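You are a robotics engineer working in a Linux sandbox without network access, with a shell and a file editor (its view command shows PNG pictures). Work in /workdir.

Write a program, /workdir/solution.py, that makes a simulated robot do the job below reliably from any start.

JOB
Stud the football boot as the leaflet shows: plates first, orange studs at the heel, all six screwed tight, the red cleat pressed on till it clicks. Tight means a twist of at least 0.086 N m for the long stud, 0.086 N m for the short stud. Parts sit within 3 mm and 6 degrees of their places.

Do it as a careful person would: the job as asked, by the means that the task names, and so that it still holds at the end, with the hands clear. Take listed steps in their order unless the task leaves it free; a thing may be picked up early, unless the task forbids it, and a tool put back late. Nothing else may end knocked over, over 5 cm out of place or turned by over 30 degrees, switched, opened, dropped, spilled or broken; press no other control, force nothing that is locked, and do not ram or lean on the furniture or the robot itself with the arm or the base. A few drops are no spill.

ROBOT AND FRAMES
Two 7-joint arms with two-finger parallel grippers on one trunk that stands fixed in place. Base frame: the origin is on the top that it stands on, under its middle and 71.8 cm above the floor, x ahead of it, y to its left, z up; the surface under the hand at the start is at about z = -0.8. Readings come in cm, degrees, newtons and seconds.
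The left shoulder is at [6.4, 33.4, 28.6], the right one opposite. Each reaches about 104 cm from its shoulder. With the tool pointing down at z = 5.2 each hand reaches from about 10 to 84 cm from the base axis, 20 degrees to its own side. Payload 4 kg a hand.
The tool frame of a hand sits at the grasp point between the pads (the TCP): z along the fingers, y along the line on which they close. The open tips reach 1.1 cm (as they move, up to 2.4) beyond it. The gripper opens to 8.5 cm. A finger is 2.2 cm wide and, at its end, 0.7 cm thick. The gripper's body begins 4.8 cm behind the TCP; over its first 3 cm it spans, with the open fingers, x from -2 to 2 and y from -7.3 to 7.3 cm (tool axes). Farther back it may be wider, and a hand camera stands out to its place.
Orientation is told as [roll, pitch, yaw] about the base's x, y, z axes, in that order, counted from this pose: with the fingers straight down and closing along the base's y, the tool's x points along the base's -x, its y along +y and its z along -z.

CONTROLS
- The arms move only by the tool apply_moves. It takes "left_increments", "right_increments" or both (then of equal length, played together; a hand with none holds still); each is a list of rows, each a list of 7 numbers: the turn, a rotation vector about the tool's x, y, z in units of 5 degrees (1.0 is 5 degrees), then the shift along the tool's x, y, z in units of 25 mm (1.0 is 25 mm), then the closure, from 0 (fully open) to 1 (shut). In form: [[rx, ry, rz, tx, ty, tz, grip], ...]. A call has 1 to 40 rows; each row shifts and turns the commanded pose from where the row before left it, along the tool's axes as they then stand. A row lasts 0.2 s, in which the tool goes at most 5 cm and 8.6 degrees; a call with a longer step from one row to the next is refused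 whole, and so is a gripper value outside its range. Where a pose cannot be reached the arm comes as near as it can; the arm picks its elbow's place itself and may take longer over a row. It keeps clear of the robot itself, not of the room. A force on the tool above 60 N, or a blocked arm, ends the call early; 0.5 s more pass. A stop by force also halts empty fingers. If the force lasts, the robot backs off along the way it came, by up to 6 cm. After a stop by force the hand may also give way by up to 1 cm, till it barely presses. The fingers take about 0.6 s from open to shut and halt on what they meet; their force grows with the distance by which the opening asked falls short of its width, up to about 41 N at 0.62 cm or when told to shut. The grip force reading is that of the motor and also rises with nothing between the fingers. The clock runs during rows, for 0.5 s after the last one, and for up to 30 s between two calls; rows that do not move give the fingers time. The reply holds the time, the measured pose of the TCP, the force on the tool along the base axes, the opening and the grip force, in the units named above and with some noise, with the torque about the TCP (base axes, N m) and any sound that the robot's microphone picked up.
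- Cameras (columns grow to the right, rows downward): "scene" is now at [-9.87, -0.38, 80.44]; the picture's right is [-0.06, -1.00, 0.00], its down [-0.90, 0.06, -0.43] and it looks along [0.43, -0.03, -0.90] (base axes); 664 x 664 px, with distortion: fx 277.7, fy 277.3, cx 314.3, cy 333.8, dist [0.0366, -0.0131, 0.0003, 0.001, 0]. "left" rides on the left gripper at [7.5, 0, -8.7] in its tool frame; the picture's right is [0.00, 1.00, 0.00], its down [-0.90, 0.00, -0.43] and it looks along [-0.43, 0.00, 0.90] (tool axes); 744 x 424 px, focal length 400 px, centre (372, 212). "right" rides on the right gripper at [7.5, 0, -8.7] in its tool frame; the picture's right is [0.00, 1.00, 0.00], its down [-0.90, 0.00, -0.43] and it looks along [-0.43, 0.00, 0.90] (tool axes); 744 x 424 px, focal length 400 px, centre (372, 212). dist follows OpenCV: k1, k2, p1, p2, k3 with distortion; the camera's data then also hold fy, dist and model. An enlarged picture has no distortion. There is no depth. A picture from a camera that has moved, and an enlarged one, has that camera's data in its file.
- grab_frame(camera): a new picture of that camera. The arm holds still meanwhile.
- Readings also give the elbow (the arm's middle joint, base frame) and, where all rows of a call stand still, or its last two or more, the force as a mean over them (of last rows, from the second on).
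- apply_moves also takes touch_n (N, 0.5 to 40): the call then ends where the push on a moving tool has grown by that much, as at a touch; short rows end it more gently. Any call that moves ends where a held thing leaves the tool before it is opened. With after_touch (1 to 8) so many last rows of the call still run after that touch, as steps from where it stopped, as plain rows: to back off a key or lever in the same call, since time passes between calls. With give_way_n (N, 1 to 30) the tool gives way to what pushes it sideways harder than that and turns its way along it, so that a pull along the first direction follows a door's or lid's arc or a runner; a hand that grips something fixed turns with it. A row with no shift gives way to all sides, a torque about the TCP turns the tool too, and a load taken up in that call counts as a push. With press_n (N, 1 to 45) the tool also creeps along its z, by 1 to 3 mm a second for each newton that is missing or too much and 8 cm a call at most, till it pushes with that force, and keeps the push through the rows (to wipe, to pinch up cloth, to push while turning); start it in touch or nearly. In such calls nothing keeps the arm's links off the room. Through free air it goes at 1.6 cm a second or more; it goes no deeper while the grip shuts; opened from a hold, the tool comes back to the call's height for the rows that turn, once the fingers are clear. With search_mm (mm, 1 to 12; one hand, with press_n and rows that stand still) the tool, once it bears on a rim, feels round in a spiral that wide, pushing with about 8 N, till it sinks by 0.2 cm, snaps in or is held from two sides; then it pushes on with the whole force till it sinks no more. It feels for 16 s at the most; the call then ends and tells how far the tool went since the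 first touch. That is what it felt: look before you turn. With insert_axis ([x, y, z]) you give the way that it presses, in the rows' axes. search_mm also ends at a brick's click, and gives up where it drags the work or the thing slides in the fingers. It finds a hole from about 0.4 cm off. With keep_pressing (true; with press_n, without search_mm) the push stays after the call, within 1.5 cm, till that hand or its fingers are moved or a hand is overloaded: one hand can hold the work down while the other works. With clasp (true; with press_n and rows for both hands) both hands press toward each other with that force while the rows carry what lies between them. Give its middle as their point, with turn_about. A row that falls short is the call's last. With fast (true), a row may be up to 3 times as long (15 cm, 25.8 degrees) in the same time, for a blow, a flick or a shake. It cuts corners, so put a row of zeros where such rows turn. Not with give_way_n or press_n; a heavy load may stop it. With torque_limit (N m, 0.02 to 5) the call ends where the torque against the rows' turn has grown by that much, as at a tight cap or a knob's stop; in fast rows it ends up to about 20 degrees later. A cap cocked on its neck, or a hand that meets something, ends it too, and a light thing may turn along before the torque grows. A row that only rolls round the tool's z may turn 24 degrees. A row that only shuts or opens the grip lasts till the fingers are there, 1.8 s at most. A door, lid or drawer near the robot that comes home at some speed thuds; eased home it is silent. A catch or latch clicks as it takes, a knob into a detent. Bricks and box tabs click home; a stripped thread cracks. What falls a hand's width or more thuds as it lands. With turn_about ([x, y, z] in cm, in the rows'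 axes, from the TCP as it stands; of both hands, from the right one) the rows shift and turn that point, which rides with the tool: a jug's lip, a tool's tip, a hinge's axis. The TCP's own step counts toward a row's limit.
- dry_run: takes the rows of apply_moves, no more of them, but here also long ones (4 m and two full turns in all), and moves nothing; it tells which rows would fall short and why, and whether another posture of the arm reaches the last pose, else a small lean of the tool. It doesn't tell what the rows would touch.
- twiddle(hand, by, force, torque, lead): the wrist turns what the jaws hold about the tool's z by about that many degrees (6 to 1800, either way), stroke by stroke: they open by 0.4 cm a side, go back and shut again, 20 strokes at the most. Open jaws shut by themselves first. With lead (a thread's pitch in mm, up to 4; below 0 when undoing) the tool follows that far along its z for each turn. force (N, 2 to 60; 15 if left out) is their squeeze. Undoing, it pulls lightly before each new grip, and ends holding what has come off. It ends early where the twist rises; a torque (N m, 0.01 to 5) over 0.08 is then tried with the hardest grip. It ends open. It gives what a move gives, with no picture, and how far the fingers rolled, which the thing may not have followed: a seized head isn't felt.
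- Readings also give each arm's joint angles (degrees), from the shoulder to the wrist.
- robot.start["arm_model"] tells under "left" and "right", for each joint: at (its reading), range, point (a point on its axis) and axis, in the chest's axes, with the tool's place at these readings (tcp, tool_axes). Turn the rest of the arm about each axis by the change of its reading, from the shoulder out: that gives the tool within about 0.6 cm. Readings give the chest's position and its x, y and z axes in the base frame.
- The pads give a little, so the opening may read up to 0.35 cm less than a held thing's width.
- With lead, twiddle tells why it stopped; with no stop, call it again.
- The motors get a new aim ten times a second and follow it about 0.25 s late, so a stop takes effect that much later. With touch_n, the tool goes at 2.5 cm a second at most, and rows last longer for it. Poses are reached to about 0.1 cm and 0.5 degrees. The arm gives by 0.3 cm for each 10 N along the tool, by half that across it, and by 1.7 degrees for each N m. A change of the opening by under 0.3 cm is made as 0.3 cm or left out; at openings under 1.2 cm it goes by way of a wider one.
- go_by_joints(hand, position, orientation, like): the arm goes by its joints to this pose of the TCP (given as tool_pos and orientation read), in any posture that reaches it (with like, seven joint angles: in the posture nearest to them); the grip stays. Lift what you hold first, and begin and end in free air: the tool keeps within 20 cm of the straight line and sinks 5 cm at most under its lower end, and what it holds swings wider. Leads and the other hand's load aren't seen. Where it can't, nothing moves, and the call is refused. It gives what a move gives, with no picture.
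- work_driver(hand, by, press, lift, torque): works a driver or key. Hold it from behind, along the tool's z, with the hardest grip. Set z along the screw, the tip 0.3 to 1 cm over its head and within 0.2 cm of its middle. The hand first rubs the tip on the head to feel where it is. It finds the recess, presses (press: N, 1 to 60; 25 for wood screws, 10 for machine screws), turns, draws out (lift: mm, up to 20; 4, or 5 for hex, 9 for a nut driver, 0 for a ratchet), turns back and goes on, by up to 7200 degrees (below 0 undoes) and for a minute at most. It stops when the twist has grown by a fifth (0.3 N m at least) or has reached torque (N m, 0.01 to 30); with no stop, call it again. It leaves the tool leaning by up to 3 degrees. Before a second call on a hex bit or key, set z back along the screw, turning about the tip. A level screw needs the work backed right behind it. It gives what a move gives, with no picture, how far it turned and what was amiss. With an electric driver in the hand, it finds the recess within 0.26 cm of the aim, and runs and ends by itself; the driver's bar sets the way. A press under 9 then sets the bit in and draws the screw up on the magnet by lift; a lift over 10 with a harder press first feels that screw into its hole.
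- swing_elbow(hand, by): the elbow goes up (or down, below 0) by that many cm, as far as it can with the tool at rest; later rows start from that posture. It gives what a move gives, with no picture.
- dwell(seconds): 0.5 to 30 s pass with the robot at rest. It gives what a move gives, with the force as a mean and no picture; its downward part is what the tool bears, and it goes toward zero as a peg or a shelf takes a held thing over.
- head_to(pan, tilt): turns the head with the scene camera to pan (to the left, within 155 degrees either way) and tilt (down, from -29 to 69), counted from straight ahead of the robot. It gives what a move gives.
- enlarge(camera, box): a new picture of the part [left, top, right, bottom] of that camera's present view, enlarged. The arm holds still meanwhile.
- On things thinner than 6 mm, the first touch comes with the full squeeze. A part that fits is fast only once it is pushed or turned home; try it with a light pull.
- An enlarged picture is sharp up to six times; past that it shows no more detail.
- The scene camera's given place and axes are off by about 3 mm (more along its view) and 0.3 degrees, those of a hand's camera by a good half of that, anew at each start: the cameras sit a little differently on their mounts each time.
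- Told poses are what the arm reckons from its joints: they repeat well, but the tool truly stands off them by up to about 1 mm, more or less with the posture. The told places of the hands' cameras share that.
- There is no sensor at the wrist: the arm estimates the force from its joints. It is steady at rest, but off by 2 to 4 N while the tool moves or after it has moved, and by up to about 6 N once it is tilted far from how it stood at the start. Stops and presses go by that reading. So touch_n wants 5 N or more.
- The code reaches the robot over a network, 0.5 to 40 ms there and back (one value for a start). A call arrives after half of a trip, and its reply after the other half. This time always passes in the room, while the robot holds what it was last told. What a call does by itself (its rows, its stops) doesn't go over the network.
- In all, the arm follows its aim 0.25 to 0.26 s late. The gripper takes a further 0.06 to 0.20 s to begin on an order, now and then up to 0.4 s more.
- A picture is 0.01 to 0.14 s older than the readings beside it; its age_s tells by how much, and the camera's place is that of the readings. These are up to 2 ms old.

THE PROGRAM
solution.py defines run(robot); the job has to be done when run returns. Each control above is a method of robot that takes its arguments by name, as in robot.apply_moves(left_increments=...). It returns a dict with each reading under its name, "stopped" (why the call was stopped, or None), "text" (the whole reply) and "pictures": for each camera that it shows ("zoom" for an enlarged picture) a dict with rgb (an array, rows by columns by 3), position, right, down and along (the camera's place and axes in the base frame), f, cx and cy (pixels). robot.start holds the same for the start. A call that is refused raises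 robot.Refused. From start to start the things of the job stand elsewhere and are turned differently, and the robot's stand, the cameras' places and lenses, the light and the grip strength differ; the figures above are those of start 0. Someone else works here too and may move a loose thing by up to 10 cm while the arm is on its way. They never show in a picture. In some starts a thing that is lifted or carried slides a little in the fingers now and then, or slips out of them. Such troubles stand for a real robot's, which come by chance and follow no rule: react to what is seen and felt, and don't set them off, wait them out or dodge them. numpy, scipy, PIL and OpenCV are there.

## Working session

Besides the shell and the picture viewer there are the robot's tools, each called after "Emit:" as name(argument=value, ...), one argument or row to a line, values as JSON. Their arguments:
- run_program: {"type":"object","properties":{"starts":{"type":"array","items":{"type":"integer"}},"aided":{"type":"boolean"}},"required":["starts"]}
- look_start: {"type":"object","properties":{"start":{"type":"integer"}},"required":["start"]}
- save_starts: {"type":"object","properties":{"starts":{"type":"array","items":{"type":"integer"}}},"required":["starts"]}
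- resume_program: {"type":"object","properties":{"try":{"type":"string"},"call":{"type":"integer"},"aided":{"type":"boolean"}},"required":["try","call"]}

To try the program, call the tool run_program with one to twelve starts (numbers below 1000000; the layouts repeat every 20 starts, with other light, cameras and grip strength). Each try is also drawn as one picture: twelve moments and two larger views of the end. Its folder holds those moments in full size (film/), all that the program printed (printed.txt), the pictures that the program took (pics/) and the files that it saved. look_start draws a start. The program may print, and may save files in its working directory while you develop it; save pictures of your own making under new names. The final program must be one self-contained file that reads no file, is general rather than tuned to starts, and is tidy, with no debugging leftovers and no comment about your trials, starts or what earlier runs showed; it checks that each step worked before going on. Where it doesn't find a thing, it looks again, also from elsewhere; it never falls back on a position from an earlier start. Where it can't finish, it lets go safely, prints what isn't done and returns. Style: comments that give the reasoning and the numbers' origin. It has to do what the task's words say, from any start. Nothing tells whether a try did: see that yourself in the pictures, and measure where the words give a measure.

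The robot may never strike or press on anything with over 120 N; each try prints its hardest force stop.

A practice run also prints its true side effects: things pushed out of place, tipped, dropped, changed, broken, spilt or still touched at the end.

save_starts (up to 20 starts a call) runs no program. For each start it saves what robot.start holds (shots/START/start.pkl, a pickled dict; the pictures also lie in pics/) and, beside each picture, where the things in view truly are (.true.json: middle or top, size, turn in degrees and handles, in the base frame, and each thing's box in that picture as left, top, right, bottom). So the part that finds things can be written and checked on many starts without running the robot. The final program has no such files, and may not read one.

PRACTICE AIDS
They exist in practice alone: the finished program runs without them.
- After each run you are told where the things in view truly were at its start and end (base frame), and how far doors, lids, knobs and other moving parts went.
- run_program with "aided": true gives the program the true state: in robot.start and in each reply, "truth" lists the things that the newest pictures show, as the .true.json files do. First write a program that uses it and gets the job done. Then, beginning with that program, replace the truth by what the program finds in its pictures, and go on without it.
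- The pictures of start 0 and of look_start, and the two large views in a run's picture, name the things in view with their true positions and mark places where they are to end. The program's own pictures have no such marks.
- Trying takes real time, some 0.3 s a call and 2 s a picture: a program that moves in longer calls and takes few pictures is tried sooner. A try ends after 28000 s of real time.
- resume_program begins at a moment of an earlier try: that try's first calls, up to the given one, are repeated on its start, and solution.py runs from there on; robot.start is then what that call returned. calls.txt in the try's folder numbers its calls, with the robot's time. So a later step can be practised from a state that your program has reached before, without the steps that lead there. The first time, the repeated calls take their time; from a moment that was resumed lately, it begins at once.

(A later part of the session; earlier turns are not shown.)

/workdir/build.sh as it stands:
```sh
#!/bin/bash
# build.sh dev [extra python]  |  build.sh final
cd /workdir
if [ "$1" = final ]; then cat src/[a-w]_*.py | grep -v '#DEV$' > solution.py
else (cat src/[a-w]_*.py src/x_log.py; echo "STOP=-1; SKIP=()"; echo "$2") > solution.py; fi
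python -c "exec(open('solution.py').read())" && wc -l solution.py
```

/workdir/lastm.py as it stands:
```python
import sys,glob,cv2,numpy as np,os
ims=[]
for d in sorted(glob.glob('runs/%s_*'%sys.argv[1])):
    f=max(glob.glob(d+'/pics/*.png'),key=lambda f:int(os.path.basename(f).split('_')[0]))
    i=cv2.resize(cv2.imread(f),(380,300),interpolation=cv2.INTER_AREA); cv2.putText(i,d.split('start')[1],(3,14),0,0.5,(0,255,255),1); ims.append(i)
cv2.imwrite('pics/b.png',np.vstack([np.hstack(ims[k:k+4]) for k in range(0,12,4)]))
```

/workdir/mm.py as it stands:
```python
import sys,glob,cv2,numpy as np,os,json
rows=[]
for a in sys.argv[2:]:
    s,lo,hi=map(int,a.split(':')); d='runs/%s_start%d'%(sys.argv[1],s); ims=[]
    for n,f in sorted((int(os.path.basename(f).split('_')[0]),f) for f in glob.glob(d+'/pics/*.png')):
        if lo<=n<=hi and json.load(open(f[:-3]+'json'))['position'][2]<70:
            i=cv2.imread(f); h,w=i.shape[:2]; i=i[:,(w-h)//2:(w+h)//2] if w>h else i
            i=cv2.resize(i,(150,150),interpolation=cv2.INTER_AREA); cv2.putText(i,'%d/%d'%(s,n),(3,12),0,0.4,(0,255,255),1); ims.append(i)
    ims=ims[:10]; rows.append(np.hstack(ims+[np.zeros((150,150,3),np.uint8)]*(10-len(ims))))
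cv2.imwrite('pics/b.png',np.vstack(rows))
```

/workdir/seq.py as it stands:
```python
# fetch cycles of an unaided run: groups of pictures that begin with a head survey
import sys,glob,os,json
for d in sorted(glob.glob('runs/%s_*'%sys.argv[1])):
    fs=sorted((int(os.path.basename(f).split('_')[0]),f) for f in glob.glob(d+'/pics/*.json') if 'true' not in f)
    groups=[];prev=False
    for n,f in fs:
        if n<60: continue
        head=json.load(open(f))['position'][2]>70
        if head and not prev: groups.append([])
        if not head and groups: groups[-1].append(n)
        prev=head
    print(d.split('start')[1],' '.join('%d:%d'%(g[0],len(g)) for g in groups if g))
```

View /workdir/pics/b.png

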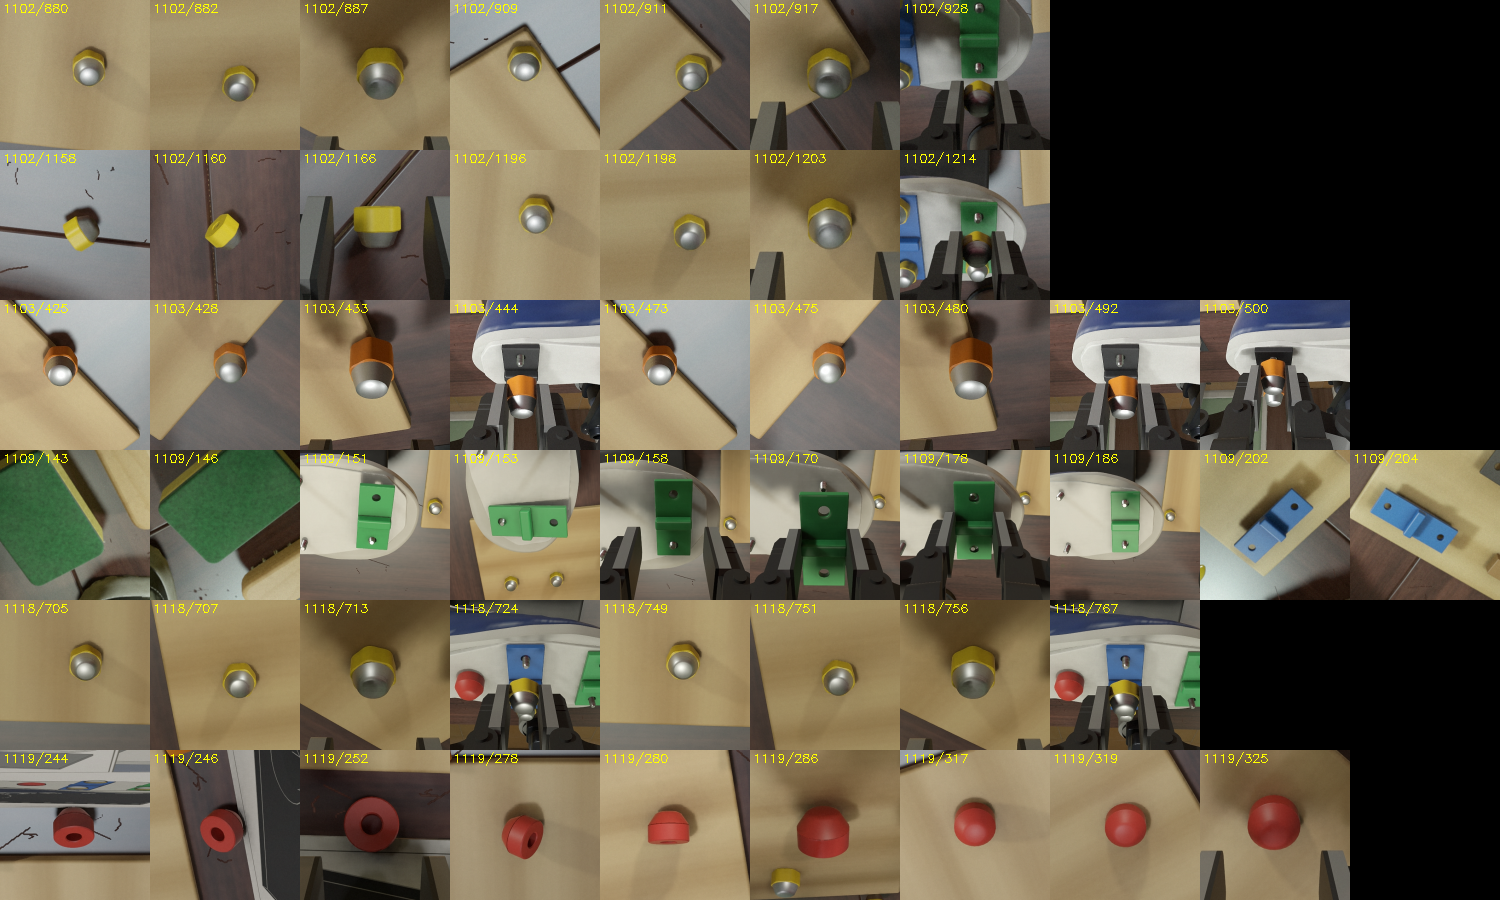

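Emit:
run_program(
  starts=[1202,1204,1205,1206,1207,1208,1211,1212,1214,1215,1218,1219],
)

```text
start 1202: the program ran to its end; ended at 2284 s after 1285 calls; force stops 0; side effects: none; picture: runs/068_start1202/film.png
truly, at the start (base frame, cm): football boot middle [27.5, 6.1, 7.2], turned -103.0 degrees; black stud plate middle [33.0, 24.8, 1.7], turned -97.0 degrees; blue stud plate middle [38.9, 32.1, 1.7], turned -97.0 degrees; green stud plate middle [29.0, 33.3, 1.7], turned -97.0 degrees; long stud middle [19.0, -30.8, 0.1], turned -142.0 degrees; long stud middle [32.9, -12.9, 0.9], turned -61.0 degrees; short stud middle [22.8, -20.7, 0.7], turned -175.0 degrees; short stud middle [35.2, -28.4, 0.7], turned 54.0 degrees; short stud middle [24.0, -16.3, 0.7], turned -22.0 degrees; short stud middle [29.9, -20.0, 0.7], turned 40.0 degrees; centre cleat middle [33.7, -19.6, 0.7], turned -97.0 degrees; football boot leaflet middle [50.3, -21.7, 12.4], turned -99.0 degrees; boot stud board middle [27.7, -18.9, -0.5], turned -97.0 degrees; sticker middle [38.7, 7.4, -0.8], turned -87.0 degrees
truly, at the end (base frame, cm): football boot middle [27.0, 5.1, 7.2], turned -104.0 degrees; black stud plate middle [29.2, 13.6, 14.7], turned -105.0 degrees; blue stud plate middle [26.2, 2.0, 14.7], turned -105.0 degrees; green stud plate middle [24.8, -3.5, 14.7], turned -105.0 degrees; long stud middle [31.0, 13.2, 15.5], turned -178.0 degrees; long stud middle [27.3, 14.1, 15.5], turned -115.0 degrees; short stud middle [22.8, -2.9, 15.3], turned 108.0 degrees; short stud middle [26.8, -3.9, 15.3], turned -37.0 degrees; short stud middle [28.8, 1.3, 15.3], turned -83.0 degrees; short stud middle [23.6, 2.7, 15.3], turned -9.0 degrees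; centre cleat middle [27.3, 6.3, 15.0], turned -126.0 degrees
truly, parts that move: right desk drawer slides from 0 (shut) to 260 (open) mm: 0 at the start, 0 to 0 on the way, 0 at the end; lamp head turns from 0 (shut) to 30 (open) degrees: 0.1 at the start, 0.1 to 0.1 on the way, 0.1 at the end; left desk drawer slides from 0 (shut) to 260 (open) mm: 0 at the start, 0 to 0 on the way, 0 at the end

start 1204: the program ran to its end; ended at 2707 s after 1480 calls; force stops 2, the hardest at 60 N; side effects: none; picture: runs/068_start1204/film.png
truly, at the start (base frame, cm): football boot middle [27.2, 3.9, 7.8], turned -96.0 degrees; black stud plate middle [34.1, 21.8, 2.3], turned -96.0 degrees; blue stud plate middle [40.0, 29.2, 2.3], turned -96.0 degrees; green stud plate middle [30.0, 30.3, 2.3], turned -96.0 degrees; long stud middle [25.9, -32.2, 0.7], turned 112.0 degrees; long stud middle [36.4, -15.8, 1.5], turned -13.0 degrees; short stud middle [21.9, -19.6, 1.3], turned -96.0 degrees; short stud middle [38.4, -26.1, 0.6], turned -87.0 degrees; short stud middle [22.5, -13.6, 1.3], turned -96.0 degrees; short stud middle [27.9, -20.2, 1.3], turned -96.0 degrees; centre cleat middle [37.4, -20.5, 1.3], turned 160.0 degrees; football boot leaflet middle [50.2, -23.3, 13.0], turned -96.0 degrees; boot stud board middle [27.9, -20.2, 0.1], turned -96.0 degrees; sticker middle [38.5, 6.3, -0.3], turned -87.0 degrees
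truly, at the end (base frame, cm): football boot middle [26.9, 2.7, 7.8], turned -97.0 degrees; black stud plate middle [28.1, 11.4, 15.3], turned -98.0 degrees; blue stud plate middle [26.4, -0.5, 15.3], turned -98.0 degrees; green stud plate middle [25.8, -6.0, 15.3], turned -98.0 degrees; long stud middle [30.0, 11.2, 16.1], turned -37.0 degrees; long stud middle [26.1, 11.7, 16.1], turned -76.0 degrees; short stud middle [29.2, -0.8, 15.9], turned -131.0 degrees; short stud middle [27.8, -6.3, 15.9], turned 32.0 degrees; short stud middle [23.7, -5.8, 15.9], turned -63.0 degrees; short stud middle [23.8, -0.1, 15.9], turned -151.0 degrees; centre cleat middle [27.1, 3.9, 15.5], turned 9.0 degrees
truly, parts that move: right desk drawer slides from 0 (shut) to 260 (open) mm: 0 at the start, 0 to 0 on the way, 0 at the end; lamp head turns from 0 (shut) to 30 (open) degrees: 0.1 at the start, 0.1 to 0.1 on the way, 0.1 at the end; left desk drawer slides from 0 (shut) to 260 (open) mm: 0 at the start, 0 to 0 on the way, 0 at the end

start 1205: the program ran to its end; ended at 2497 s after 1367 calls; force stops 1, the hardest at 60 N; side effects: none; picture: runs/068_start1205/film.png
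truly, at the start (base frame, cm): football boot middle [29.6, 4.4, 7.6], turned -100.0 degrees; black stud plate middle [33.7, 23.1, 2.0], turned -94.0 degrees; blue stud plate middle [39.3, 30.7, 2.0], turned -94.0 degrees; green stud plate middle [29.3, 31.5, 2.0], turned -94.0 degrees; long stud middle [28.2, -27.8, 1.3], turned 171.0 degrees; long stud middle [42.7, -19.4, 0.3], turned -93.0 degrees; short stud middle [22.7, -23.9, 1.0], turned -79.0 degrees; short stud middle [37.7, -28.8, 1.0], turned 119.0 degrees; short stud middle [24.9, -14.3, 1.0], turned -94.0 degrees; short stud middle [31.6, -26.1, 1.0], turned 93.0 degrees; centre cleat middle [40.1, -23.7, 1.1], turned -36.0 degrees; football boot leaflet middle [53.2, -21.9, 12.8], turned -94.0 degrees; boot stud board middle [30.4, -20.8, -0.1], turned -94.0 degrees; sticker middle [40.2, 6.1, -0.5], turned -85.0 degrees
truly, at the end (base frame, cm): football boot middle [29.1, 3.3, 7.6], turned -101.0 degrees; black stud plate middle [30.8, 11.8, 15.0], turned -101.0 degrees; blue stud plate middle [28.5, 0.1, 15.0], turned -101.0 degrees; green stud plate middle [27.5, -5.4, 15.0], turned -101.0 degrees; long stud middle [28.8, 12.3, 15.9], turned 116.0 degrees; long stud middle [32.7, 11.6, 15.9], turned -44.0 degrees; short stud middle [31.2, -0.4, 15.6], turned -132.0 degrees; short stud middle [29.6, -5.8, 15.6], turned 26.0 degrees; short stud middle [25.4, -5.0, 15.6], turned 18.0 degrees; short stud middle [25.9, 0.6, 15.6], turned 67.0 degrees; centre cleat middle [29.3, 4.4, 15.3], turned -134.0 degrees
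truly, parts that move: right desk drawer slides from 0 (shut) to 260 (open) mm: 0 at the start, 0 to 0 on the way, 0 at the end; lamp head turns from 0 (shut) to 30 (open) degrees: 0.1 at the start, 0.1 to 0.1 on the way, 0.1 at the end; left desk drawer slides from 0 (shut) to 260 (open) mm: 0 at the start, 0 to 0 on the way, 0 at the end

start 1206: the program ran to its end; ended at 2483 s after 1395 calls; force stops 0; side effects: none; picture: runs/068_start1206/film.png
truly, at the start (base frame, cm): football boot middle [26.5, 1.2, 7.7], turned -85.0 degrees; black stud plate middle [27.0, 20.0, 2.2], turned -79.0 degrees; blue stud plate middle [30.4, 28.7, 2.2], turned -79.0 degrees; green stud plate middle [20.6, 26.9, 2.2], turned -79.0 degrees; long stud middle [31.1, -38.5, 0.7], turned 141.0 degrees; long stud middle [43.1, -18.0, 0.5], turned 85.0 degrees; short stud middle [25.5, -23.2, 1.2], turned -83.0 degrees; short stud middle [37.0, -26.0, 1.2], turned 43.0 degrees; short stud middle [29.4, -18.8, 1.2], turned -7.0 degrees; short stud middle [32.1, -24.6, 1.2], turned 77.0 degrees; centre cleat middle [37.4, -21.8, 1.3], turned -83.0 degrees; sticker middle [36.0, 5.7, -0.3], turned -74.0 degrees; football boot leaflet middle [54.5, -20.0, 12.9], turned -82.0 degrees; boot stud board middle [31.5, -22.5, 0.1], turned -83.0 degrees; right insole middle [60.3, 19.8, 0.3], turned 13.0 degrees; left insole middle [59.7, 20.6, -0.1], turned 15.0 degrees
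truly, at the end (base frame, cm): football boot middle [26.3, 0.1, 7.7], turned -85.0 degrees; black stud plate middle [25.5, 8.7, 15.2], turned -85.0 degrees; blue stud plate middle [26.6, -3.2, 15.2], turned -85.0 degrees; green stud plate middle [27.1, -8.7, 15.2], turned -85.0 degrees; long stud middle [27.5, 9.0, 16.0], turned 136.0 degrees; long stud middle [23.6, 8.7, 16.0], turned -158.0 degrees; short stud middle [29.1, -8.5, 15.8], turned -179.0 degrees; short stud middle [24.9, -8.9, 15.8], turned -8.0 degrees; short stud middle [29.3, -2.9, 15.8], turned 10.0 degrees; short stud middle [23.9, -3.3, 15.8], turned 58.0 degrees; centre cleat middle [26.2, 1.3, 15.5], turned -151.0 degrees; lamp head middle [62.8, 48.5, 34.0], turned to 0.1 degrees (shut 0.0, open 30.0); lamp switch middle [67.6, 51.2, 41.3], turned to 60.0 degrees (shut 0.0, open 60.0)
truly, parts that move: lamp head turns from 0 (shut) to 30 (open) degrees: 0.1 at the start, 0.1 to 0.1 on the way, 0.1 at the end; lamp switch turns from 0 (shut) to 60 (open) degrees: 60 at the start, 60 to 60 on the way, 60 at the end; right desk drawer slides from 0 (shut) to 260 (open) mm: 0 at the start, 0 to 0 on the way, 0 at the end; left desk drawer slides from 0 (shut) to 260 (open) mm: 0 at the start, 0 to 0 on the way, 0 at the end

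start 1207: the program ran to its end; ended at 2416 s after 1341 calls; force stops 0; side effects: none; picture: runs/068_start1207/film.png
truly, at the start (base frame, cm): football boot middle [30.0, 2.0, 7.2], turned -91.0 degrees; black stud plate middle [32.1, 20.2, 1.7], turned -92.0 degrees; blue stud plate middle [37.3, 28.0, 1.7], turned -92.0 degrees; green stud plate middle [27.3, 28.3, 1.7], turned -92.0 degrees; long stud middle [23.9, -27.5, 0.9], turned -137.0 degrees; long stud middle [40.9, -16.9, 0.9], turned 121.0 degrees; short stud middle [25.3, -23.0, 0.7], turned -91.0 degrees; short stud middle [37.2, -29.2, 0.7], turned -91.0 degrees; short stud middle [28.5, -19.1, 0.7], turned -91.0 degrees; short stud middle [31.3, -23.1, 0.7], turned -91.0 degrees; centre cleat middle [37.0, -20.8, 0.7], turned 149.0 degrees; sticker middle [39.6, 4.2, -0.8], turned -82.0 degrees; football boot leaflet middle [53.5, -18.6, 12.4], turned -90.0 degrees; yellow toothbrush middle [56.1, 25.0, -0.1], turned -6.0 degrees; stud plate board middle [32.2, 24.2, 0.1], turned -92.0 degrees; right insole middle [65.5, 14.9, -0.2], turned 5.0 degrees
truly, at the end (base frame, cm): football boot middle [29.6, 0.7, 7.2], turned -92.0 degrees; black stud plate middle [29.9, 9.4, 14.7], turned -92.0 degrees; blue stud plate middle [29.5, -2.5, 14.7], turned -92.0 degrees; green stud plate middle [29.4, -8.1, 14.7], turned -91.0 degrees; long stud middle [27.9, 9.5, 15.5], turned -174.0 degrees; long stud middle [31.8, 9.4, 15.5], turned 77.0 degrees; short stud middle [27.2, -8.1, 15.3], turned -154.0 degrees; short stud middle [31.4, -8.2, 15.3], turned -161.0 degrees; short stud middle [32.2, -2.6, 15.3], turned -103.0 degrees; short stud middle [26.8, -2.5,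 15.3], turned -90.0 degrees; centre cleat middle [29.6, 1.9, 14.9], turned 103.0 degrees; lamp head middle [71.8, 43.0, 33.5], turned to 0.1 degrees (shut 0.0, open 30.0)
truly, parts that move: lamp head turns from 0 (shut) to 30 (open) degrees: 0.1 at the start, 0.1 to 0.1 on the way, 0.1 at the end; left desk drawer slides from 0 (shut) to 260 (open) mm: 0 at the start, 0 to 0 on the way, 0 at the end; right desk drawer slides from 0 (shut) to 260 (open) mm: 0 at the start, 0 to 0 on the way, 0 at the end

start 1208: the program ran to its end; ended at 2533 s after 1423 calls; force stops 0; side effects: none; picture: runs/068_start1208/film.png
truly, at the start (base frame, cm): football boot middle [24.3, 8.0, 7.1], turned -84.0 degrees; black stud plate middle [28.4, 27.1, 1.6], turned -87.0 degrees; blue stud plate middle [32.9, 35.4, 1.6], turned -87.0 degrees; green stud plate middle [22.9, 34.8, 1.6], turned -87.0 degrees; long stud middle [23.7, -33.9, 0.1], turned -159.0 degrees; long stud middle [34.6, -10.0, 0.9], turned -87.0 degrees; short stud middle [23.0, -16.6, 0.6], turned -87.0 degrees; short stud middle [38.0, -26.6, -0.1], turned 37.0 degrees; short stud middle [24.1, -11.4, 0.6], turned 50.0 degrees; short stud middle [29.9, -19.4, 0.6], turned -82.0 degrees; centre cleat middle [34.9, -15.9, 0.7], turned -87.0 degrees; football boot leaflet middle [50.7, -14.9, 12.3], turned -87.0 degrees; sticker middle [35.1, 11.6, -0.9], turned -77.0 degrees; right insole middle [60.1, 24.2, -0.3], turned 10.0 degrees; left insole middle [59.6, 25.1, -0.7], turned 11.0 degrees; stud plate board middle [28.1, 31.1, 0.1], turned -87.0 degrees
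truly, at the end (base frame, cm): football boot middle [24.3, 6.8, 7.1], turned -85.0 degrees; black stud plate middle [23.5, 15.5, 14.6], turned -85.0 degrees; blue stud plate middle [24.5, 3.6, 14.6], turned -85.0 degrees; green stud plate middle [25.1, -2.0, 14.6], turned -85.0 degrees; long stud middle [25.5, 15.7, 15.5], turned -169.0 degrees; long stud middle [21.6, 15.4, 15.5], turned -141.0 degrees; short stud middle [27.2, 3.8, 15.2], turned -127.0 degrees; short stud middle [27.1, -1.8, 15.2], turned 133.0 degrees; short stud middle [22.9, -2.1, 15.2], turned 176.0 degrees; short stud middle [21.9, 3.4, 15.2], turned -119.0 degrees; centre cleat middle [24.2, 8.0, 14.9], turned -145.0 degrees; lamp head middle [64.3, 52.7, 33.4], turned to 0.1 degrees (shut 0.0, open 30.0); lamp switch middle [69.3, 55.2, 40.7], turned to 60.0 degrees (shut 0.0, open 60.0)
truly, parts that move: lamp head turns from 0 (shut) to 30 (open) degrees: 0.1 at the start, 0.1 to 0.1 on the way, 0.1 at the end; lamp switch turns from 0 (shut) to 60 (open) degrees: 60 at the start, 60 to 60 on the way, 60 at the end; right desk drawer slides from 0 (shut) to 260 (open) mm: 0 at the start, 0 to 0 on the way, 0 at the end; left desk drawer slides from 0 (shut) to 260 (open) mm: 0 at the start, 0 to 0 on the way, 0 at the end

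start 1211: the program ran to its end; ended at 2794 s after 1535 calls; force stops 0; side effects: none; picture: runs/068_start1211/film.png
truly, at the start (base frame, cm): football boot middle [26.0, 7.2, 7.5], turned -97.0 degrees; black stud plate middle [29.4, 26.5, 2.0], turned -92.0 degrees; blue stud plate middle [34.6, 34.4, 2.0], turned -92.0 degrees; green stud plate middle [24.6, 34.6, 2.0], turned -92.0 degrees; long stud middle [19.4, -30.8, 0.3], turned -74.0 degrees; long stud middle [39.9, -10.5, 0.3], turned -88.0 degrees; short stud middle [22.2, -17.3, 1.0], turned -92.0 degrees; short stud middle [36.5, -22.6, 1.0], turned -48.0 degrees; short stud middle [21.4, -13.8, 1.0], turned 16.0 degrees; short stud middle [28.4, -20.6, 1.0], turned 168.0 degrees; centre cleat middle [33.1, -16.3, 1.1], turned 87.0 degrees; football boot leaflet middle [51.2, -17.2, 12.7], turned -93.0 degrees; boot stud board middle [28.2, -17.5, -0.1], turned -92.0 degrees; sticker middle [36.6, 9.8, -0.5], turned -82.0 degrees; stud plate board middle [29.5, 30.5, 0.5], turned -92.0 degrees
truly, at the end (base frame, cm): football boot middle [25.7, 5.9, 7.5], turned -98.0 degrees; black stud plate middle [27.0, 14.6, 15.0], turned -100.0 degrees; blue stud plate middle [25.2, 2.7, 15.0], turned -98.0 degrees; green stud plate middle [24.5, -2.9, 15.0], turned -98.0 degrees; long stud middle [28.9, 14.3, 15.8], turned -5.0 degrees; long stud middle [25.0, 14.9, 15.8], turned 9.0 degrees; short stud middle [27.9, 2.3, 15.6], turned -10.0 degrees; short stud middle [26.5, -3.1, 15.6], turned -70.0 degrees; short stud middle [22.4, -2.5, 15.6], turned -19.0 degrees; short stud middle [22.6, 3.1, 15.6], turned 116.0 degrees; centre cleat middle [25.9, 7.1, 15.3],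 turned 49.0 degrees; lamp head middle [69.2, 48.4, 33.8], turned to 0.1 degrees (shut 0.0, open 30.0); lamp switch middle [74.3, 50.4, 41.1], turned to 60.0 degrees (shut 0.0, open 60.0)
truly, parts that move: lamp head turns from 0 (shut) to 30 (open) degrees: 0.1 at the start, 0.1 to 0.1 on the way, 0.1 at the end; lamp switch turns from 0 (shut) to 60 (open) degrees: 60 at the start, 60 to 60 on the way, 60 at the end; left desk drawer slides from 0 (shut) to 260 (open) mm: 0 at the start, 0 to 0 on the way, 0 at the end; right desk drawer slides from 0 (shut) to 260 (open) mm: 0 at the start, 0 to 0 on the way, 0 at the end

start 1212: the program ran to its end; ended at 2720 s after 1486 calls; force stops 0; side effects: none; picture: runs/068_start1212/film.png
truly, at the start (base frame, cm): football boot middle [29.4, 0.2, 7.4], turned -97.0 degrees; black stud plate middle [33.8, 19.3, 1.9], turned -96.0 degrees; blue stud plate middle [39.7, 26.7, 1.9], turned -96.0 degrees; green stud plate middle [29.7, 27.8, 1.9], turned -96.0 degrees; long stud middle [26.5, -31.4, 1.1], turned 104.0 degrees; long stud middle [35.8, -21.3, 1.1], turned -119.0 degrees; short stud middle [26.2, -23.3, 0.9], turned -100.0 degrees; short stud middle [39.3, -35.3, 0.1], turned -101.0 degrees; short stud middle [23.7, -17.8, 0.9], turned -96.0 degrees; short stud middle [31.3, -25.0, 0.9], turned -177.0 degrees; centre cleat middle [34.4, -30.4, 0.9], turned 103.0 degrees; football boot leaflet middle [51.7, -26.4, 12.6], turned -96.0 degrees; sticker middle [39.7, 2.1, -0.7], turned -87.0 degrees; yellow toothbrush middle [55.4, 20.7, 0.1], turned -14.0 degrees; stud plate board middle [34.3, 23.3, 0.3], turned -96.0 degrees; right insole middle [66.5, 10.4, -0.1],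 turned 0.0 degrees
truly, at the end (base frame, cm): football boot middle [29.0, -0.8, 7.4], turned -99.0 degrees; black stud plate middle [30.3, 7.9, 14.8], turned -99.0 degrees; blue stud plate middle [28.5, -3.9, 14.8], turned -99.0 degrees; green stud plate middle [27.6, -9.4, 14.8], turned -99.0 degrees; long stud middle [32.2, 7.6, 15.7], turned 89.0 degrees; long stud middle [28.3, 8.2, 15.7], turned 176.0 degrees; short stud middle [31.2, -4.3, 15.4], turned -135.0 degrees; short stud middle [29.7, -9.8, 15.4], turned 125.0 degrees; short stud middle [25.6, -9.2, 15.4], turned -110.0 degrees; short stud middle [25.8, -3.5, 15.4], turned 138.0 degrees; centre cleat middle [29.1, 0.4, 15.1], turned 68.0 degrees
truly, parts that move: lamp head turns from 0 (shut) to 30 (open) degrees: 0.1 at the start, 0.1 to 0.1 on the way, 0.1 at the end; left desk drawer slides from 0 (shut) to 260 (open) mm: 0 at the start, 0 to 0 on the way, 0 at the end; right desk drawer slides from 0 (shut) to 260 (open) mm: 0 at the start, 0 to 0 on the way, 0 at the end

start 1214: the program ran to its end; ended at 2456 s after 1354 calls; force stops 0; side effects: none; picture: runs/068_start1214/film.png
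truly, at the start (base frame, cm): football boot middle [28.2, 5.2, 7.3], turned -91.0 degrees; black stud plate middle [33.2, 23.8, 1.8], turned -88.0 degrees; blue stud plate middle [37.8, 32.0, 1.8], turned -88.0 degrees; green stud plate middle [27.8, 31.6, 1.8], turned -88.0 degrees; long stud middle [31.5, -33.2, 0.2], turned 134.0 degrees; long stud middle [37.3, -10.4, 1.0], turned 12.0 degrees; short stud middle [30.2, -20.4, 0.8], turned 120.0 degrees; short stud middle [38.8, -29.9, 0.3], turned -19.0 degrees; short stud middle [27.1, -11.6, 0.8], turned 28.0 degrees; short stud middle [33.8, -15.6, 0.8], turned -121.0 degrees; centre cleat middle [40.6, -25.6, 0.8], turned -117.0 degrees; football boot leaflet middle [54.9, -15.1, 12.5], turned -90.0 degrees; boot stud board middle [32.4, -19.7, -0.4], turned -88.0 degrees; sticker middle [39.3, 8.0, -0.7], turned -79.0 degrees
truly, at the end (base frame, cm): football boot middle [27.8, 3.4, 7.3], turned -93.0 degrees; black stud plate middle [28.2, 12.1, 14.8], turned -94.0 degrees; blue stud plate middle [27.6, 0.2, 14.8], turned -93.0 degrees; green stud plate middle [27.5, -5.4, 14.8], turned -92.0 degrees; long stud middle [30.1, 12.1, 15.6], turned 148.0 degrees; long stud middle [26.2, 12.2, 15.6], turned 30.0 degrees; short stud middle [24.9, 0.3, 15.4], turned 48.0 degrees; short stud middle [29.5, -5.5, 15.4], turned 170.0 degrees; short stud middle [25.3, -5.3, 15.4], turned 39.0 degrees; short stud middle [30.3, 0.0, 15.4], turned -169.0 degrees; centre cleat middle [27.8, 4.6, 15.0], turned 175.0 degrees; lamp head middle [69.8, 48.2, 33.6], turned to 0.1 degrees (shut 0.0, open 30.0); lamp switch middle [74.8, 50.5, 40.9], turned to 60.0 degrees (shut 0.0, open 60.0)
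truly, parts that move: lamp head turns from 0 (shut) to 30 (open) degrees: 0.1 at the start, 0.1 to 0.1 on the way, 0.1 at the end; lamp switch turns from 0 (shut) to 60 (open) degrees: 60 at the start, 60 to 60 on the way, 60 at the end; left desk drawer slides from 0 (shut) to 260 (open) mm: 0 at the start, 0 to 0 on the way, 0 at the end; right desk drawer slides from 0 (shut) to 260 (open) mm: 0 at the start, 0 to 0 on the way, 0 at the end

start 1215: the program ran to its end; ended at 2344 s after 1305 calls; force stops 0; side effects: none; picture: runs/068_start1215/film.png
truly, at the start (base frame, cm): football boot middle [27.8, 7.2, 7.1], turned -83.0 degrees; black stud plate middle [29.6, 25.6, 1.6], turned -86.0 degrees; blue stud plate middle [34.1, 33.9, 1.6], turned -86.0 degrees; green stud plate middle [24.1, 33.2, 1.6], turned -86.0 degrees; long stud middle [33.7, -31.8, 0.0], turned -55.0 degrees; long stud middle [36.9, -10.0, 0.8], turned -153.0 degrees; short stud middle [26.2, -24.2, 0.6], turned 29.0 degrees; short stud middle [39.1, -25.3, 0.6], turned 27.0 degrees; short stud middle [25.9, -10.4, 0.6], turned -72.0 degrees; short stud middle [31.3, -14.5, 0.6], turned 57.0 degrees; centre cleat middle [39.4, -18.3, 0.6], turned -106.0 degrees; football boot leaflet middle [56.2, -17.3, 12.3], turned -84.0 degrees; boot stud board middle [33.2, -17.1, -0.6], turned -85.0 degrees; sticker middle [38.7, 10.9, -1.0], turned -76.0 degrees; stud plate board middle [29.4, 29.6, 0.0], turned -86.0 degrees
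truly, at the end (base frame, cm): football boot middle [27.7, 6.3, 7.1], turned -83.0 degrees; black stud plate middle [26.7, 14.9, 14.5], turned -83.0 degrees; blue stud plate middle [28.1, 3.1, 14.5], turned -84.0 degrees; green stud plate middle [28.8, -2.6, 14.5], turned -83.0 degrees; long stud middle [28.6, 15.2, 15.4], turned -73.0 degrees; long stud middle [24.7, 14.8, 15.4], turned -158.0 degrees; short stud middle [26.6, -2.7, 15.1], turned -6.0 degrees; short stud middle [30.8, 3.4, 15.1], turned 5.0 degrees; short stud middle [30.8, -2.2, 15.1], turned -31.0 degrees; short stud middle [25.4, 2.8, 15.1], turned 7.0 degrees; centre cleat middle [27.6, 7.5, 14.8], turned -136.0 degrees; lamp head middle [67.0, 52.7, 33.4], turned to 0.1 degrees (shut 0.0, open 30.0); lamp switch middle [71.9, 55.3, 40.7], turned to 60.0 degrees (shut 0.0, open 60.0)
truly, parts that move: lamp head turns from 0 (shut) to 30 (open) degrees: 0.1 at the start, 0.1 to 0.1 on the way, 0.1 at the end; lamp switch turns from 0 (shut) to 60 (open) degrees: 60 at the start, 60 to 60 on the way, 60 at the end; right desk drawer slides from 0 (shut) to 260 (open) mm: 0 at the start, 0 to 0 on the way, 0 at the end; left desk drawer slides from 0 (shut) to 260 (open) mm: 0 at the start, 0 to 0 on the way, 0 at the end

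start 1218: the program ran to its end; ended at 2496 s after 1376 calls; force stops 1, the hardest at 60 N; side effects: none; picture: runs/068_start1218/film.png
truly, at the start (base frame, cm): football boot middle [26.3, 7.1, 7.4], turned -90.0 degrees; black stud plate middle [29.4, 25.6, 1.9], turned -92.0 degrees; blue stud plate middle [34.7, 33.4, 1.9], turned -92.0 degrees; green stud plate middle [24.7, 33.7, 1.9], turned -92.0 degrees; long stud middle [23.7, -27.5, 1.2], turned 2.0 degrees; long stud middle [34.2, -12.6, 1.2], turned -92.0 degrees; short stud middle [21.9, -21.7, 0.9], turned 174.0 degrees; short stud middle [37.3, -27.8, 0.9], turned -21.0 degrees; short stud middle [22.2, -12.2, 0.9], turned -92.0 degrees; short stud middle [27.9, -14.0, 0.9], turned 153.0 degrees; centre cleat middle [38.7, -19.2, 0.6], turned 169.0 degrees; sticker middle [36.6, 8.8, -0.6], turned -82.0 degrees; football boot leaflet middle [50.8, -18.7, 12.6], turned -92.0 degrees; right insole middle [62.7, 19.2, 0.0], turned 5.0 degrees; left insole middle [62.2, 20.1, -0.4], turned 6.0 degrees; stud plate board middle [29.6, 29.6, 0.4], turned -92.0 degrees
truly, at the end (base frame, cm): football boot middle [26.0, 5.9, 7.4], turned -91.0 degrees; black stud plate middle [26.1, 14.6, 14.9], turned -91.0 degrees; blue stud plate middle [26.0, 2.7, 14.9], turned -91.0 degrees; green stud plate middle [25.9, -2.9, 14.9], turned -91.0 degrees; long stud middle [28.1, 14.6, 15.7], turned -38.0 degrees; long stud middle [24.2, 14.7, 15.7], turned -156.0 degrees; short stud middle [28.7, 2.6, 15.5], turned 121.0 degrees; short stud middle [28.0, -3.0, 15.5], turned -142.0 degrees; short stud middle [23.8, -2.9, 15.5], turned 33.0 degrees; short stud middle [23.3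, 2.7, 15.5], turned -177.0 degrees; centre cleat middle [26.0, 7.1, 15.2], turned -11.0 degrees; lamp head middle [69.4, 47.2, 33.7], turned to 0.1 degrees (shut 0.0, open 30.0); lamp switch middle [74.6, 49.2, 41.0], turned to 60.0 degrees (shut 0.0, open 60.0)
truly, parts that move: lamp head turns from 0 (shut) to 30 (open) degrees: 0.1 at the start, 0.1 to 0.1 on the way, 0.1 at the end; lamp switch turns from 0 (shut) to 60 (open) degrees: 60 at the start, 60 to 60 on the way, 60 at the end; left desk drawer slides from 0 (shut) to 260 (open) mm: 0 at the start, 0 to 0 on the way, 0 at the end; right desk drawer slides from 0 (shut) to 260 (open) mm: 0 at the start, 0 to 0 on the way, 0 at the end

start 1219: the program ran to its end; ended at 2798 s after 1522 calls; force stops 0; side effects: none; picture: runs/068_start1219/film.png
truly, at the start (base frame, cm): football boot middle [25.3, 5.9, 7.1], turned -88.0 degrees; black stud plate middle [29.1, 25.1, 1.6], turned -94.0 degrees; blue stud plate middle [34.6, 32.8, 1.6], turned -94.0 degrees; green stud plate middle [24.7, 33.4, 1.6], turned -94.0 degrees; long stud middle [21.2, -28.7, -0.1], turned 16.0 degrees; long stud middle [39.8, -10.5, -0.1], turned 99.0 degrees; short stud middle [22.8, -23.5, 0.6], turned 121.0 degrees; short stud middle [36.8, -30.0, -0.2], turned 66.0 degrees; short stud middle [26.6, -12.0, 0.6], turned -9.0 degrees; short stud middle [31.4, -22.1, 0.6], turned 51.0 degrees; centre cleat middle [41.0, -16.0, 0.0], turned -96.0 degrees; football boot leaflet middle [51.5, -17.5, 12.3], turned -90.0 degrees; sticker middle [36.4, 9.5, -1.0], turned -81.0 degrees; boot stud board middle [28.7, -18.0, -0.6], turned -90.0 degrees
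truly, at the end (base frame, cm): football boot middle [25.1, 4.6, 7.1], turned -90.0 degrees; black stud plate middle [25.0, 13.3, 14.6], turned -90.0 degrees; blue stud plate middle [25.1, 1.3, 14.6], turned -89.0 degrees; green stud plate middle [25.3, -4.3, 14.6], turned -90.0 degrees; long stud middle [23.1, 13.4, 15.4], turned -112.0 degrees; long stud middle [27.0, 13.4, 15.4], turned -73.0 degrees; short stud middle [23.1, -4.2, 15.2], turned 87.0 degrees; short stud middle [27.3, -4.2, 15.2], turned -138.0 degrees; short stud middle [27.9, 1.4, 15.2], turned 10.0 degrees; short stud middle [22.5, 1.4, 15.2], turned 14.0 degrees; centre cleat middle [25.1, 5.8, 14.8], turned 19.0 degrees; lamp head middle [68.0, 48.9, 33.4], turned to 0.1 degrees (shut 0.0, open 30.0); lamp switch middle [73.1, 51.1, 40.7], turned to 60.0 degrees (shut 0.0, open 60.0)
truly, parts that move: lamp head turns from 0 (shut) to 30 (open) degrees: 0.1 at the start, 0.1 to 0.1 on the way, 0.1 at the end; lamp switch turns from 0 (shut) to 60 (open) degrees: 60 at the start, 60 to 60 on the way, 60 at the end; right desk drawer slides from 0 (shut) to 260 (open) mm: 0 at the start, 0 to 0 on the way, 0 at the end; left desk drawer slides from 0 (shut) to 260 (open) mm: 0 at the start, 0 to 0 on the way, 0 at the end
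```

```bash
cd /workdir; for d in runs/068_*; do echo "$d: [$(cat $d/printed.txt)] $(cmp -s solution.py $d/solution.py && echo same)"; done; python seq.py 068; python lastm.py 068; grep -v -h -E "^[0-9]+ [0-9.]+ s [a-z_]+$" runs/068_start{1204,1205,1218}/calls.txt | head
```

```text
runs/068_start1202: [] same
runs/068_start1204: [] same
runs/068_start1205: [] same
runs/068_start1206: [] same
runs/068_start1207: [] same
runs/068_start1208: [] same
runs/068_start1211: [] same
runs/068_start1212: [] same
runs/068_start1214: [] same
runs/068_start1215: [] same
runs/068_start1218: [] same
runs/068_start1219: [] same
1202 79:6 136:6 190:6 241:6 303:7 428:7 547:7 690:7 840:7 1095:7
1204 84:6 142:6 196:6 247:6 309:7 430:7 477:3 509:3 546:7 670:7 819:7 969:7 1232:3 1263:3 1296:7
1205 81:6 140:6 195:6 246:6 309:7 430:3 466:3 500:7 623:7 772:7 923:7 1179:7
1206 78:6 141:6 195:6 248:6 309:3 344:3 382:7 505:8 631:7 782:7 934:7 1197:8
1207 83:6 144:6 199:6 249:4 294:6 359:7 481:3 497:7 615:7 763:7 912:7 1168:7
1208 82:6 138:6 193:6 245:6 308:7 430:3 446:7 569:7 720:7 873:7 1136:3 1169:3 1205:3 1236:7
1211 82:6 139:6 194:6 247:6 310:3 343:3 379:7 499:3 535:7 656:7 805:7 958:7 1221:3 1251:3 1280:3 1312:3 1348:7
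1212 79:4 129:6 185:6 238:6 288:6 350:7 469:7 592:7 743:7 894:7 1157:3 1187:3 1219:3 1253:3 1285:3 1301:7
1214 81:6 140:6 197:6 249:6 313:7 436:3 452:7 574:7 727:7 877:7 1132:7 1175:7
1215 80:6 138:6 192:6 244:6 306:7 430:7 552:7 705:7 858:7 1121:7
1218 82:6 142:6 197:6 247:4 294:6 356:3 372:7 495:7 616:7 768:7 918:7 1189:7
1219 81:6 136:6 191:6 242:3 275:6 338:3 375:7 499:3 535:3 572:7 694:7 845:7 995:7 1265:3 1298:3 1334:7
```

View /workdir/pics/b.png

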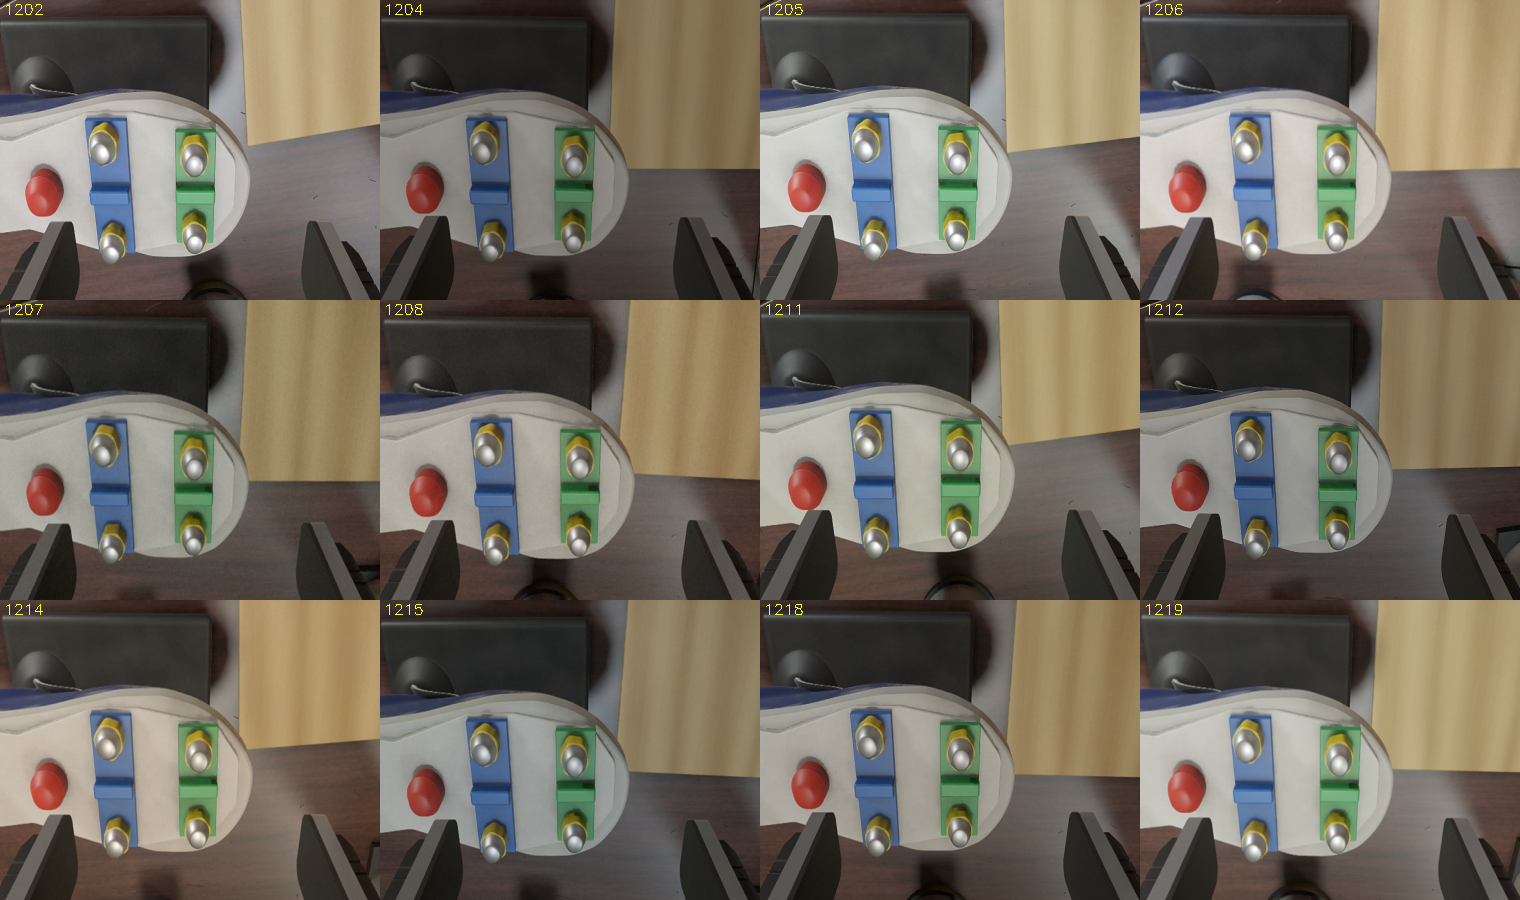

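```bash
cd /workdir && python mm.py 068 1204:430:490 1207:249:330 1207:481:530 1208:1136:1240 1211:1221:1315 1212:1157:1260 1212:1253:1330 1214:1132:1190 1218:247:330 1218:356:400
```

```text
(no output)
```

View /workdir/pics/b.png

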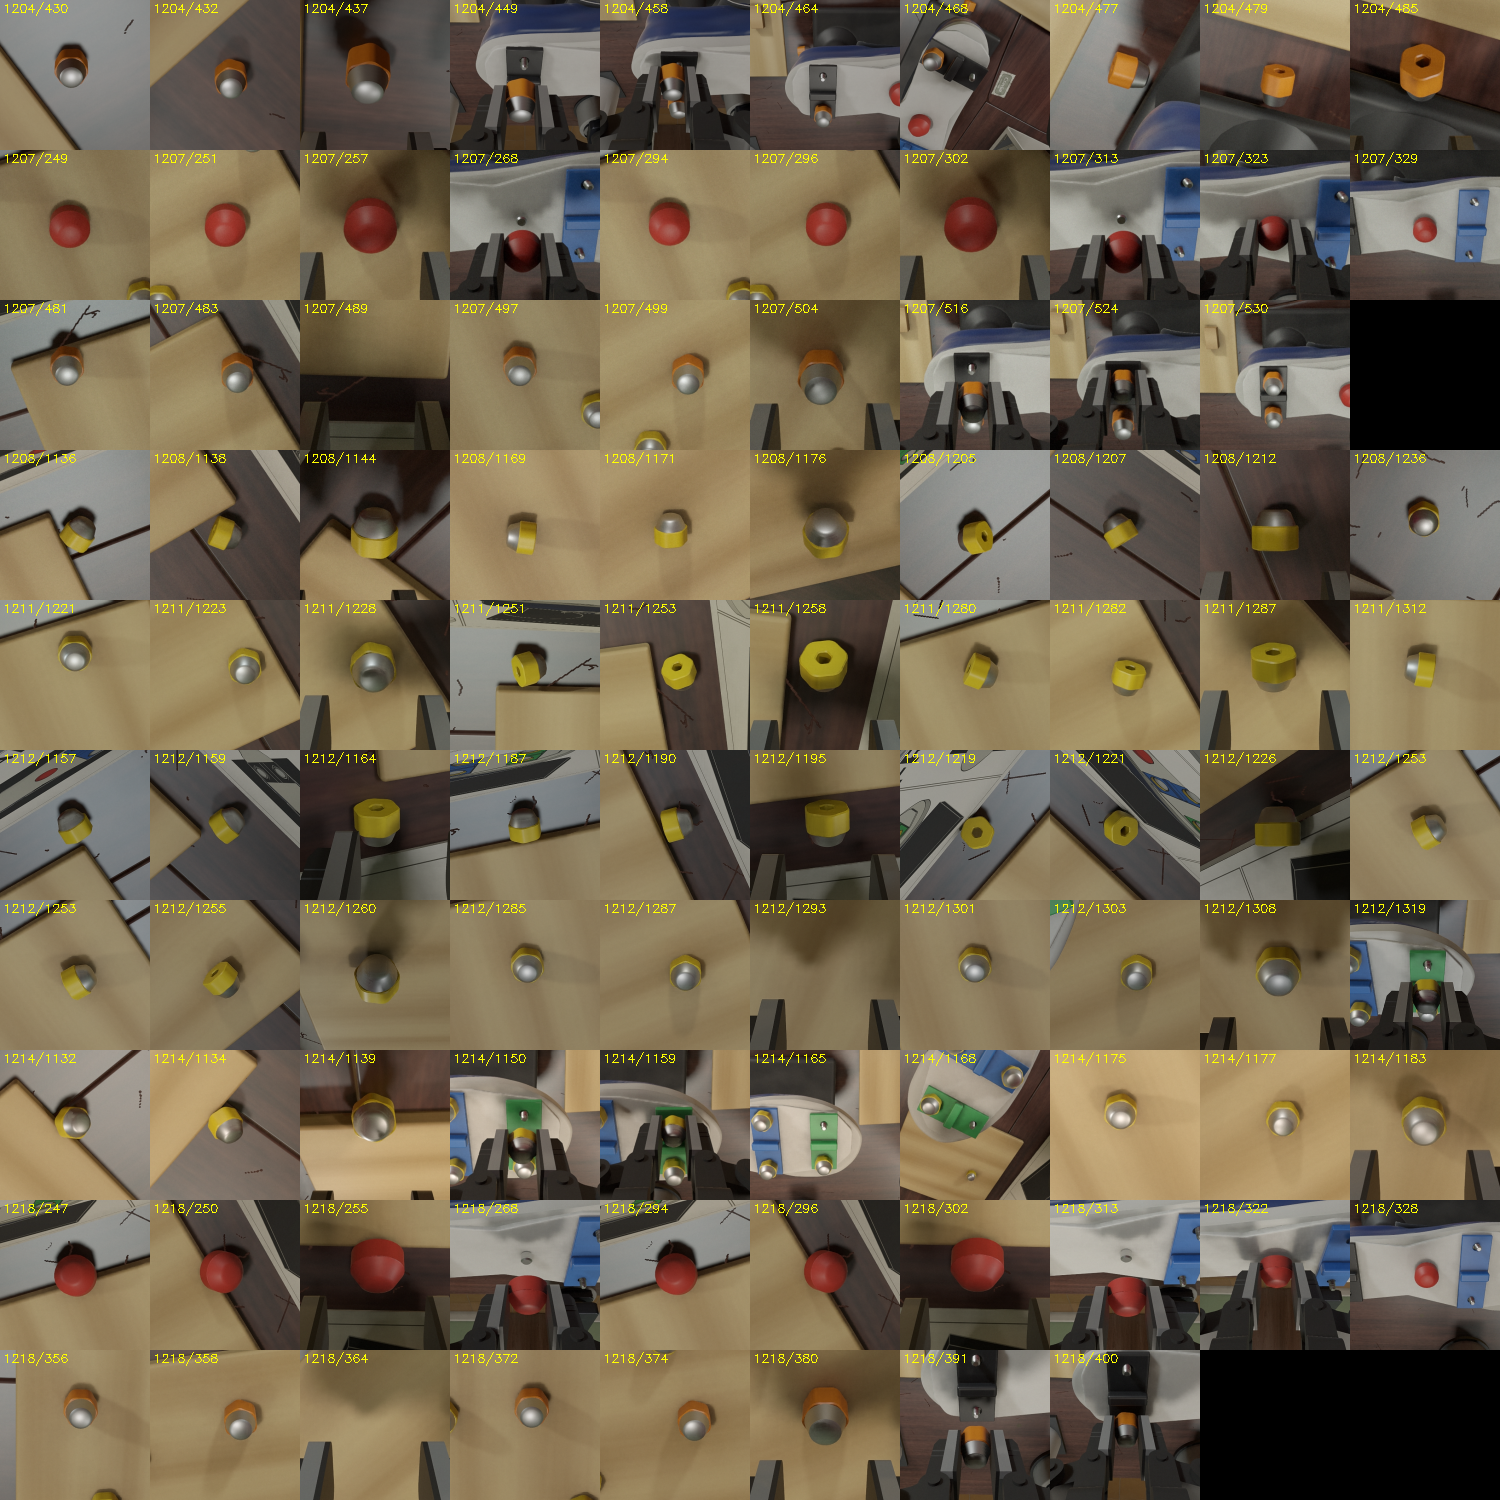

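```bash
cd /workdir && cmp solution.py old/final_067.py && echo "backup ok" && ./build.sh dev "" && wc -l solution.py
```

```text
backup ok
2342 solution.py
2342 solution.py
```

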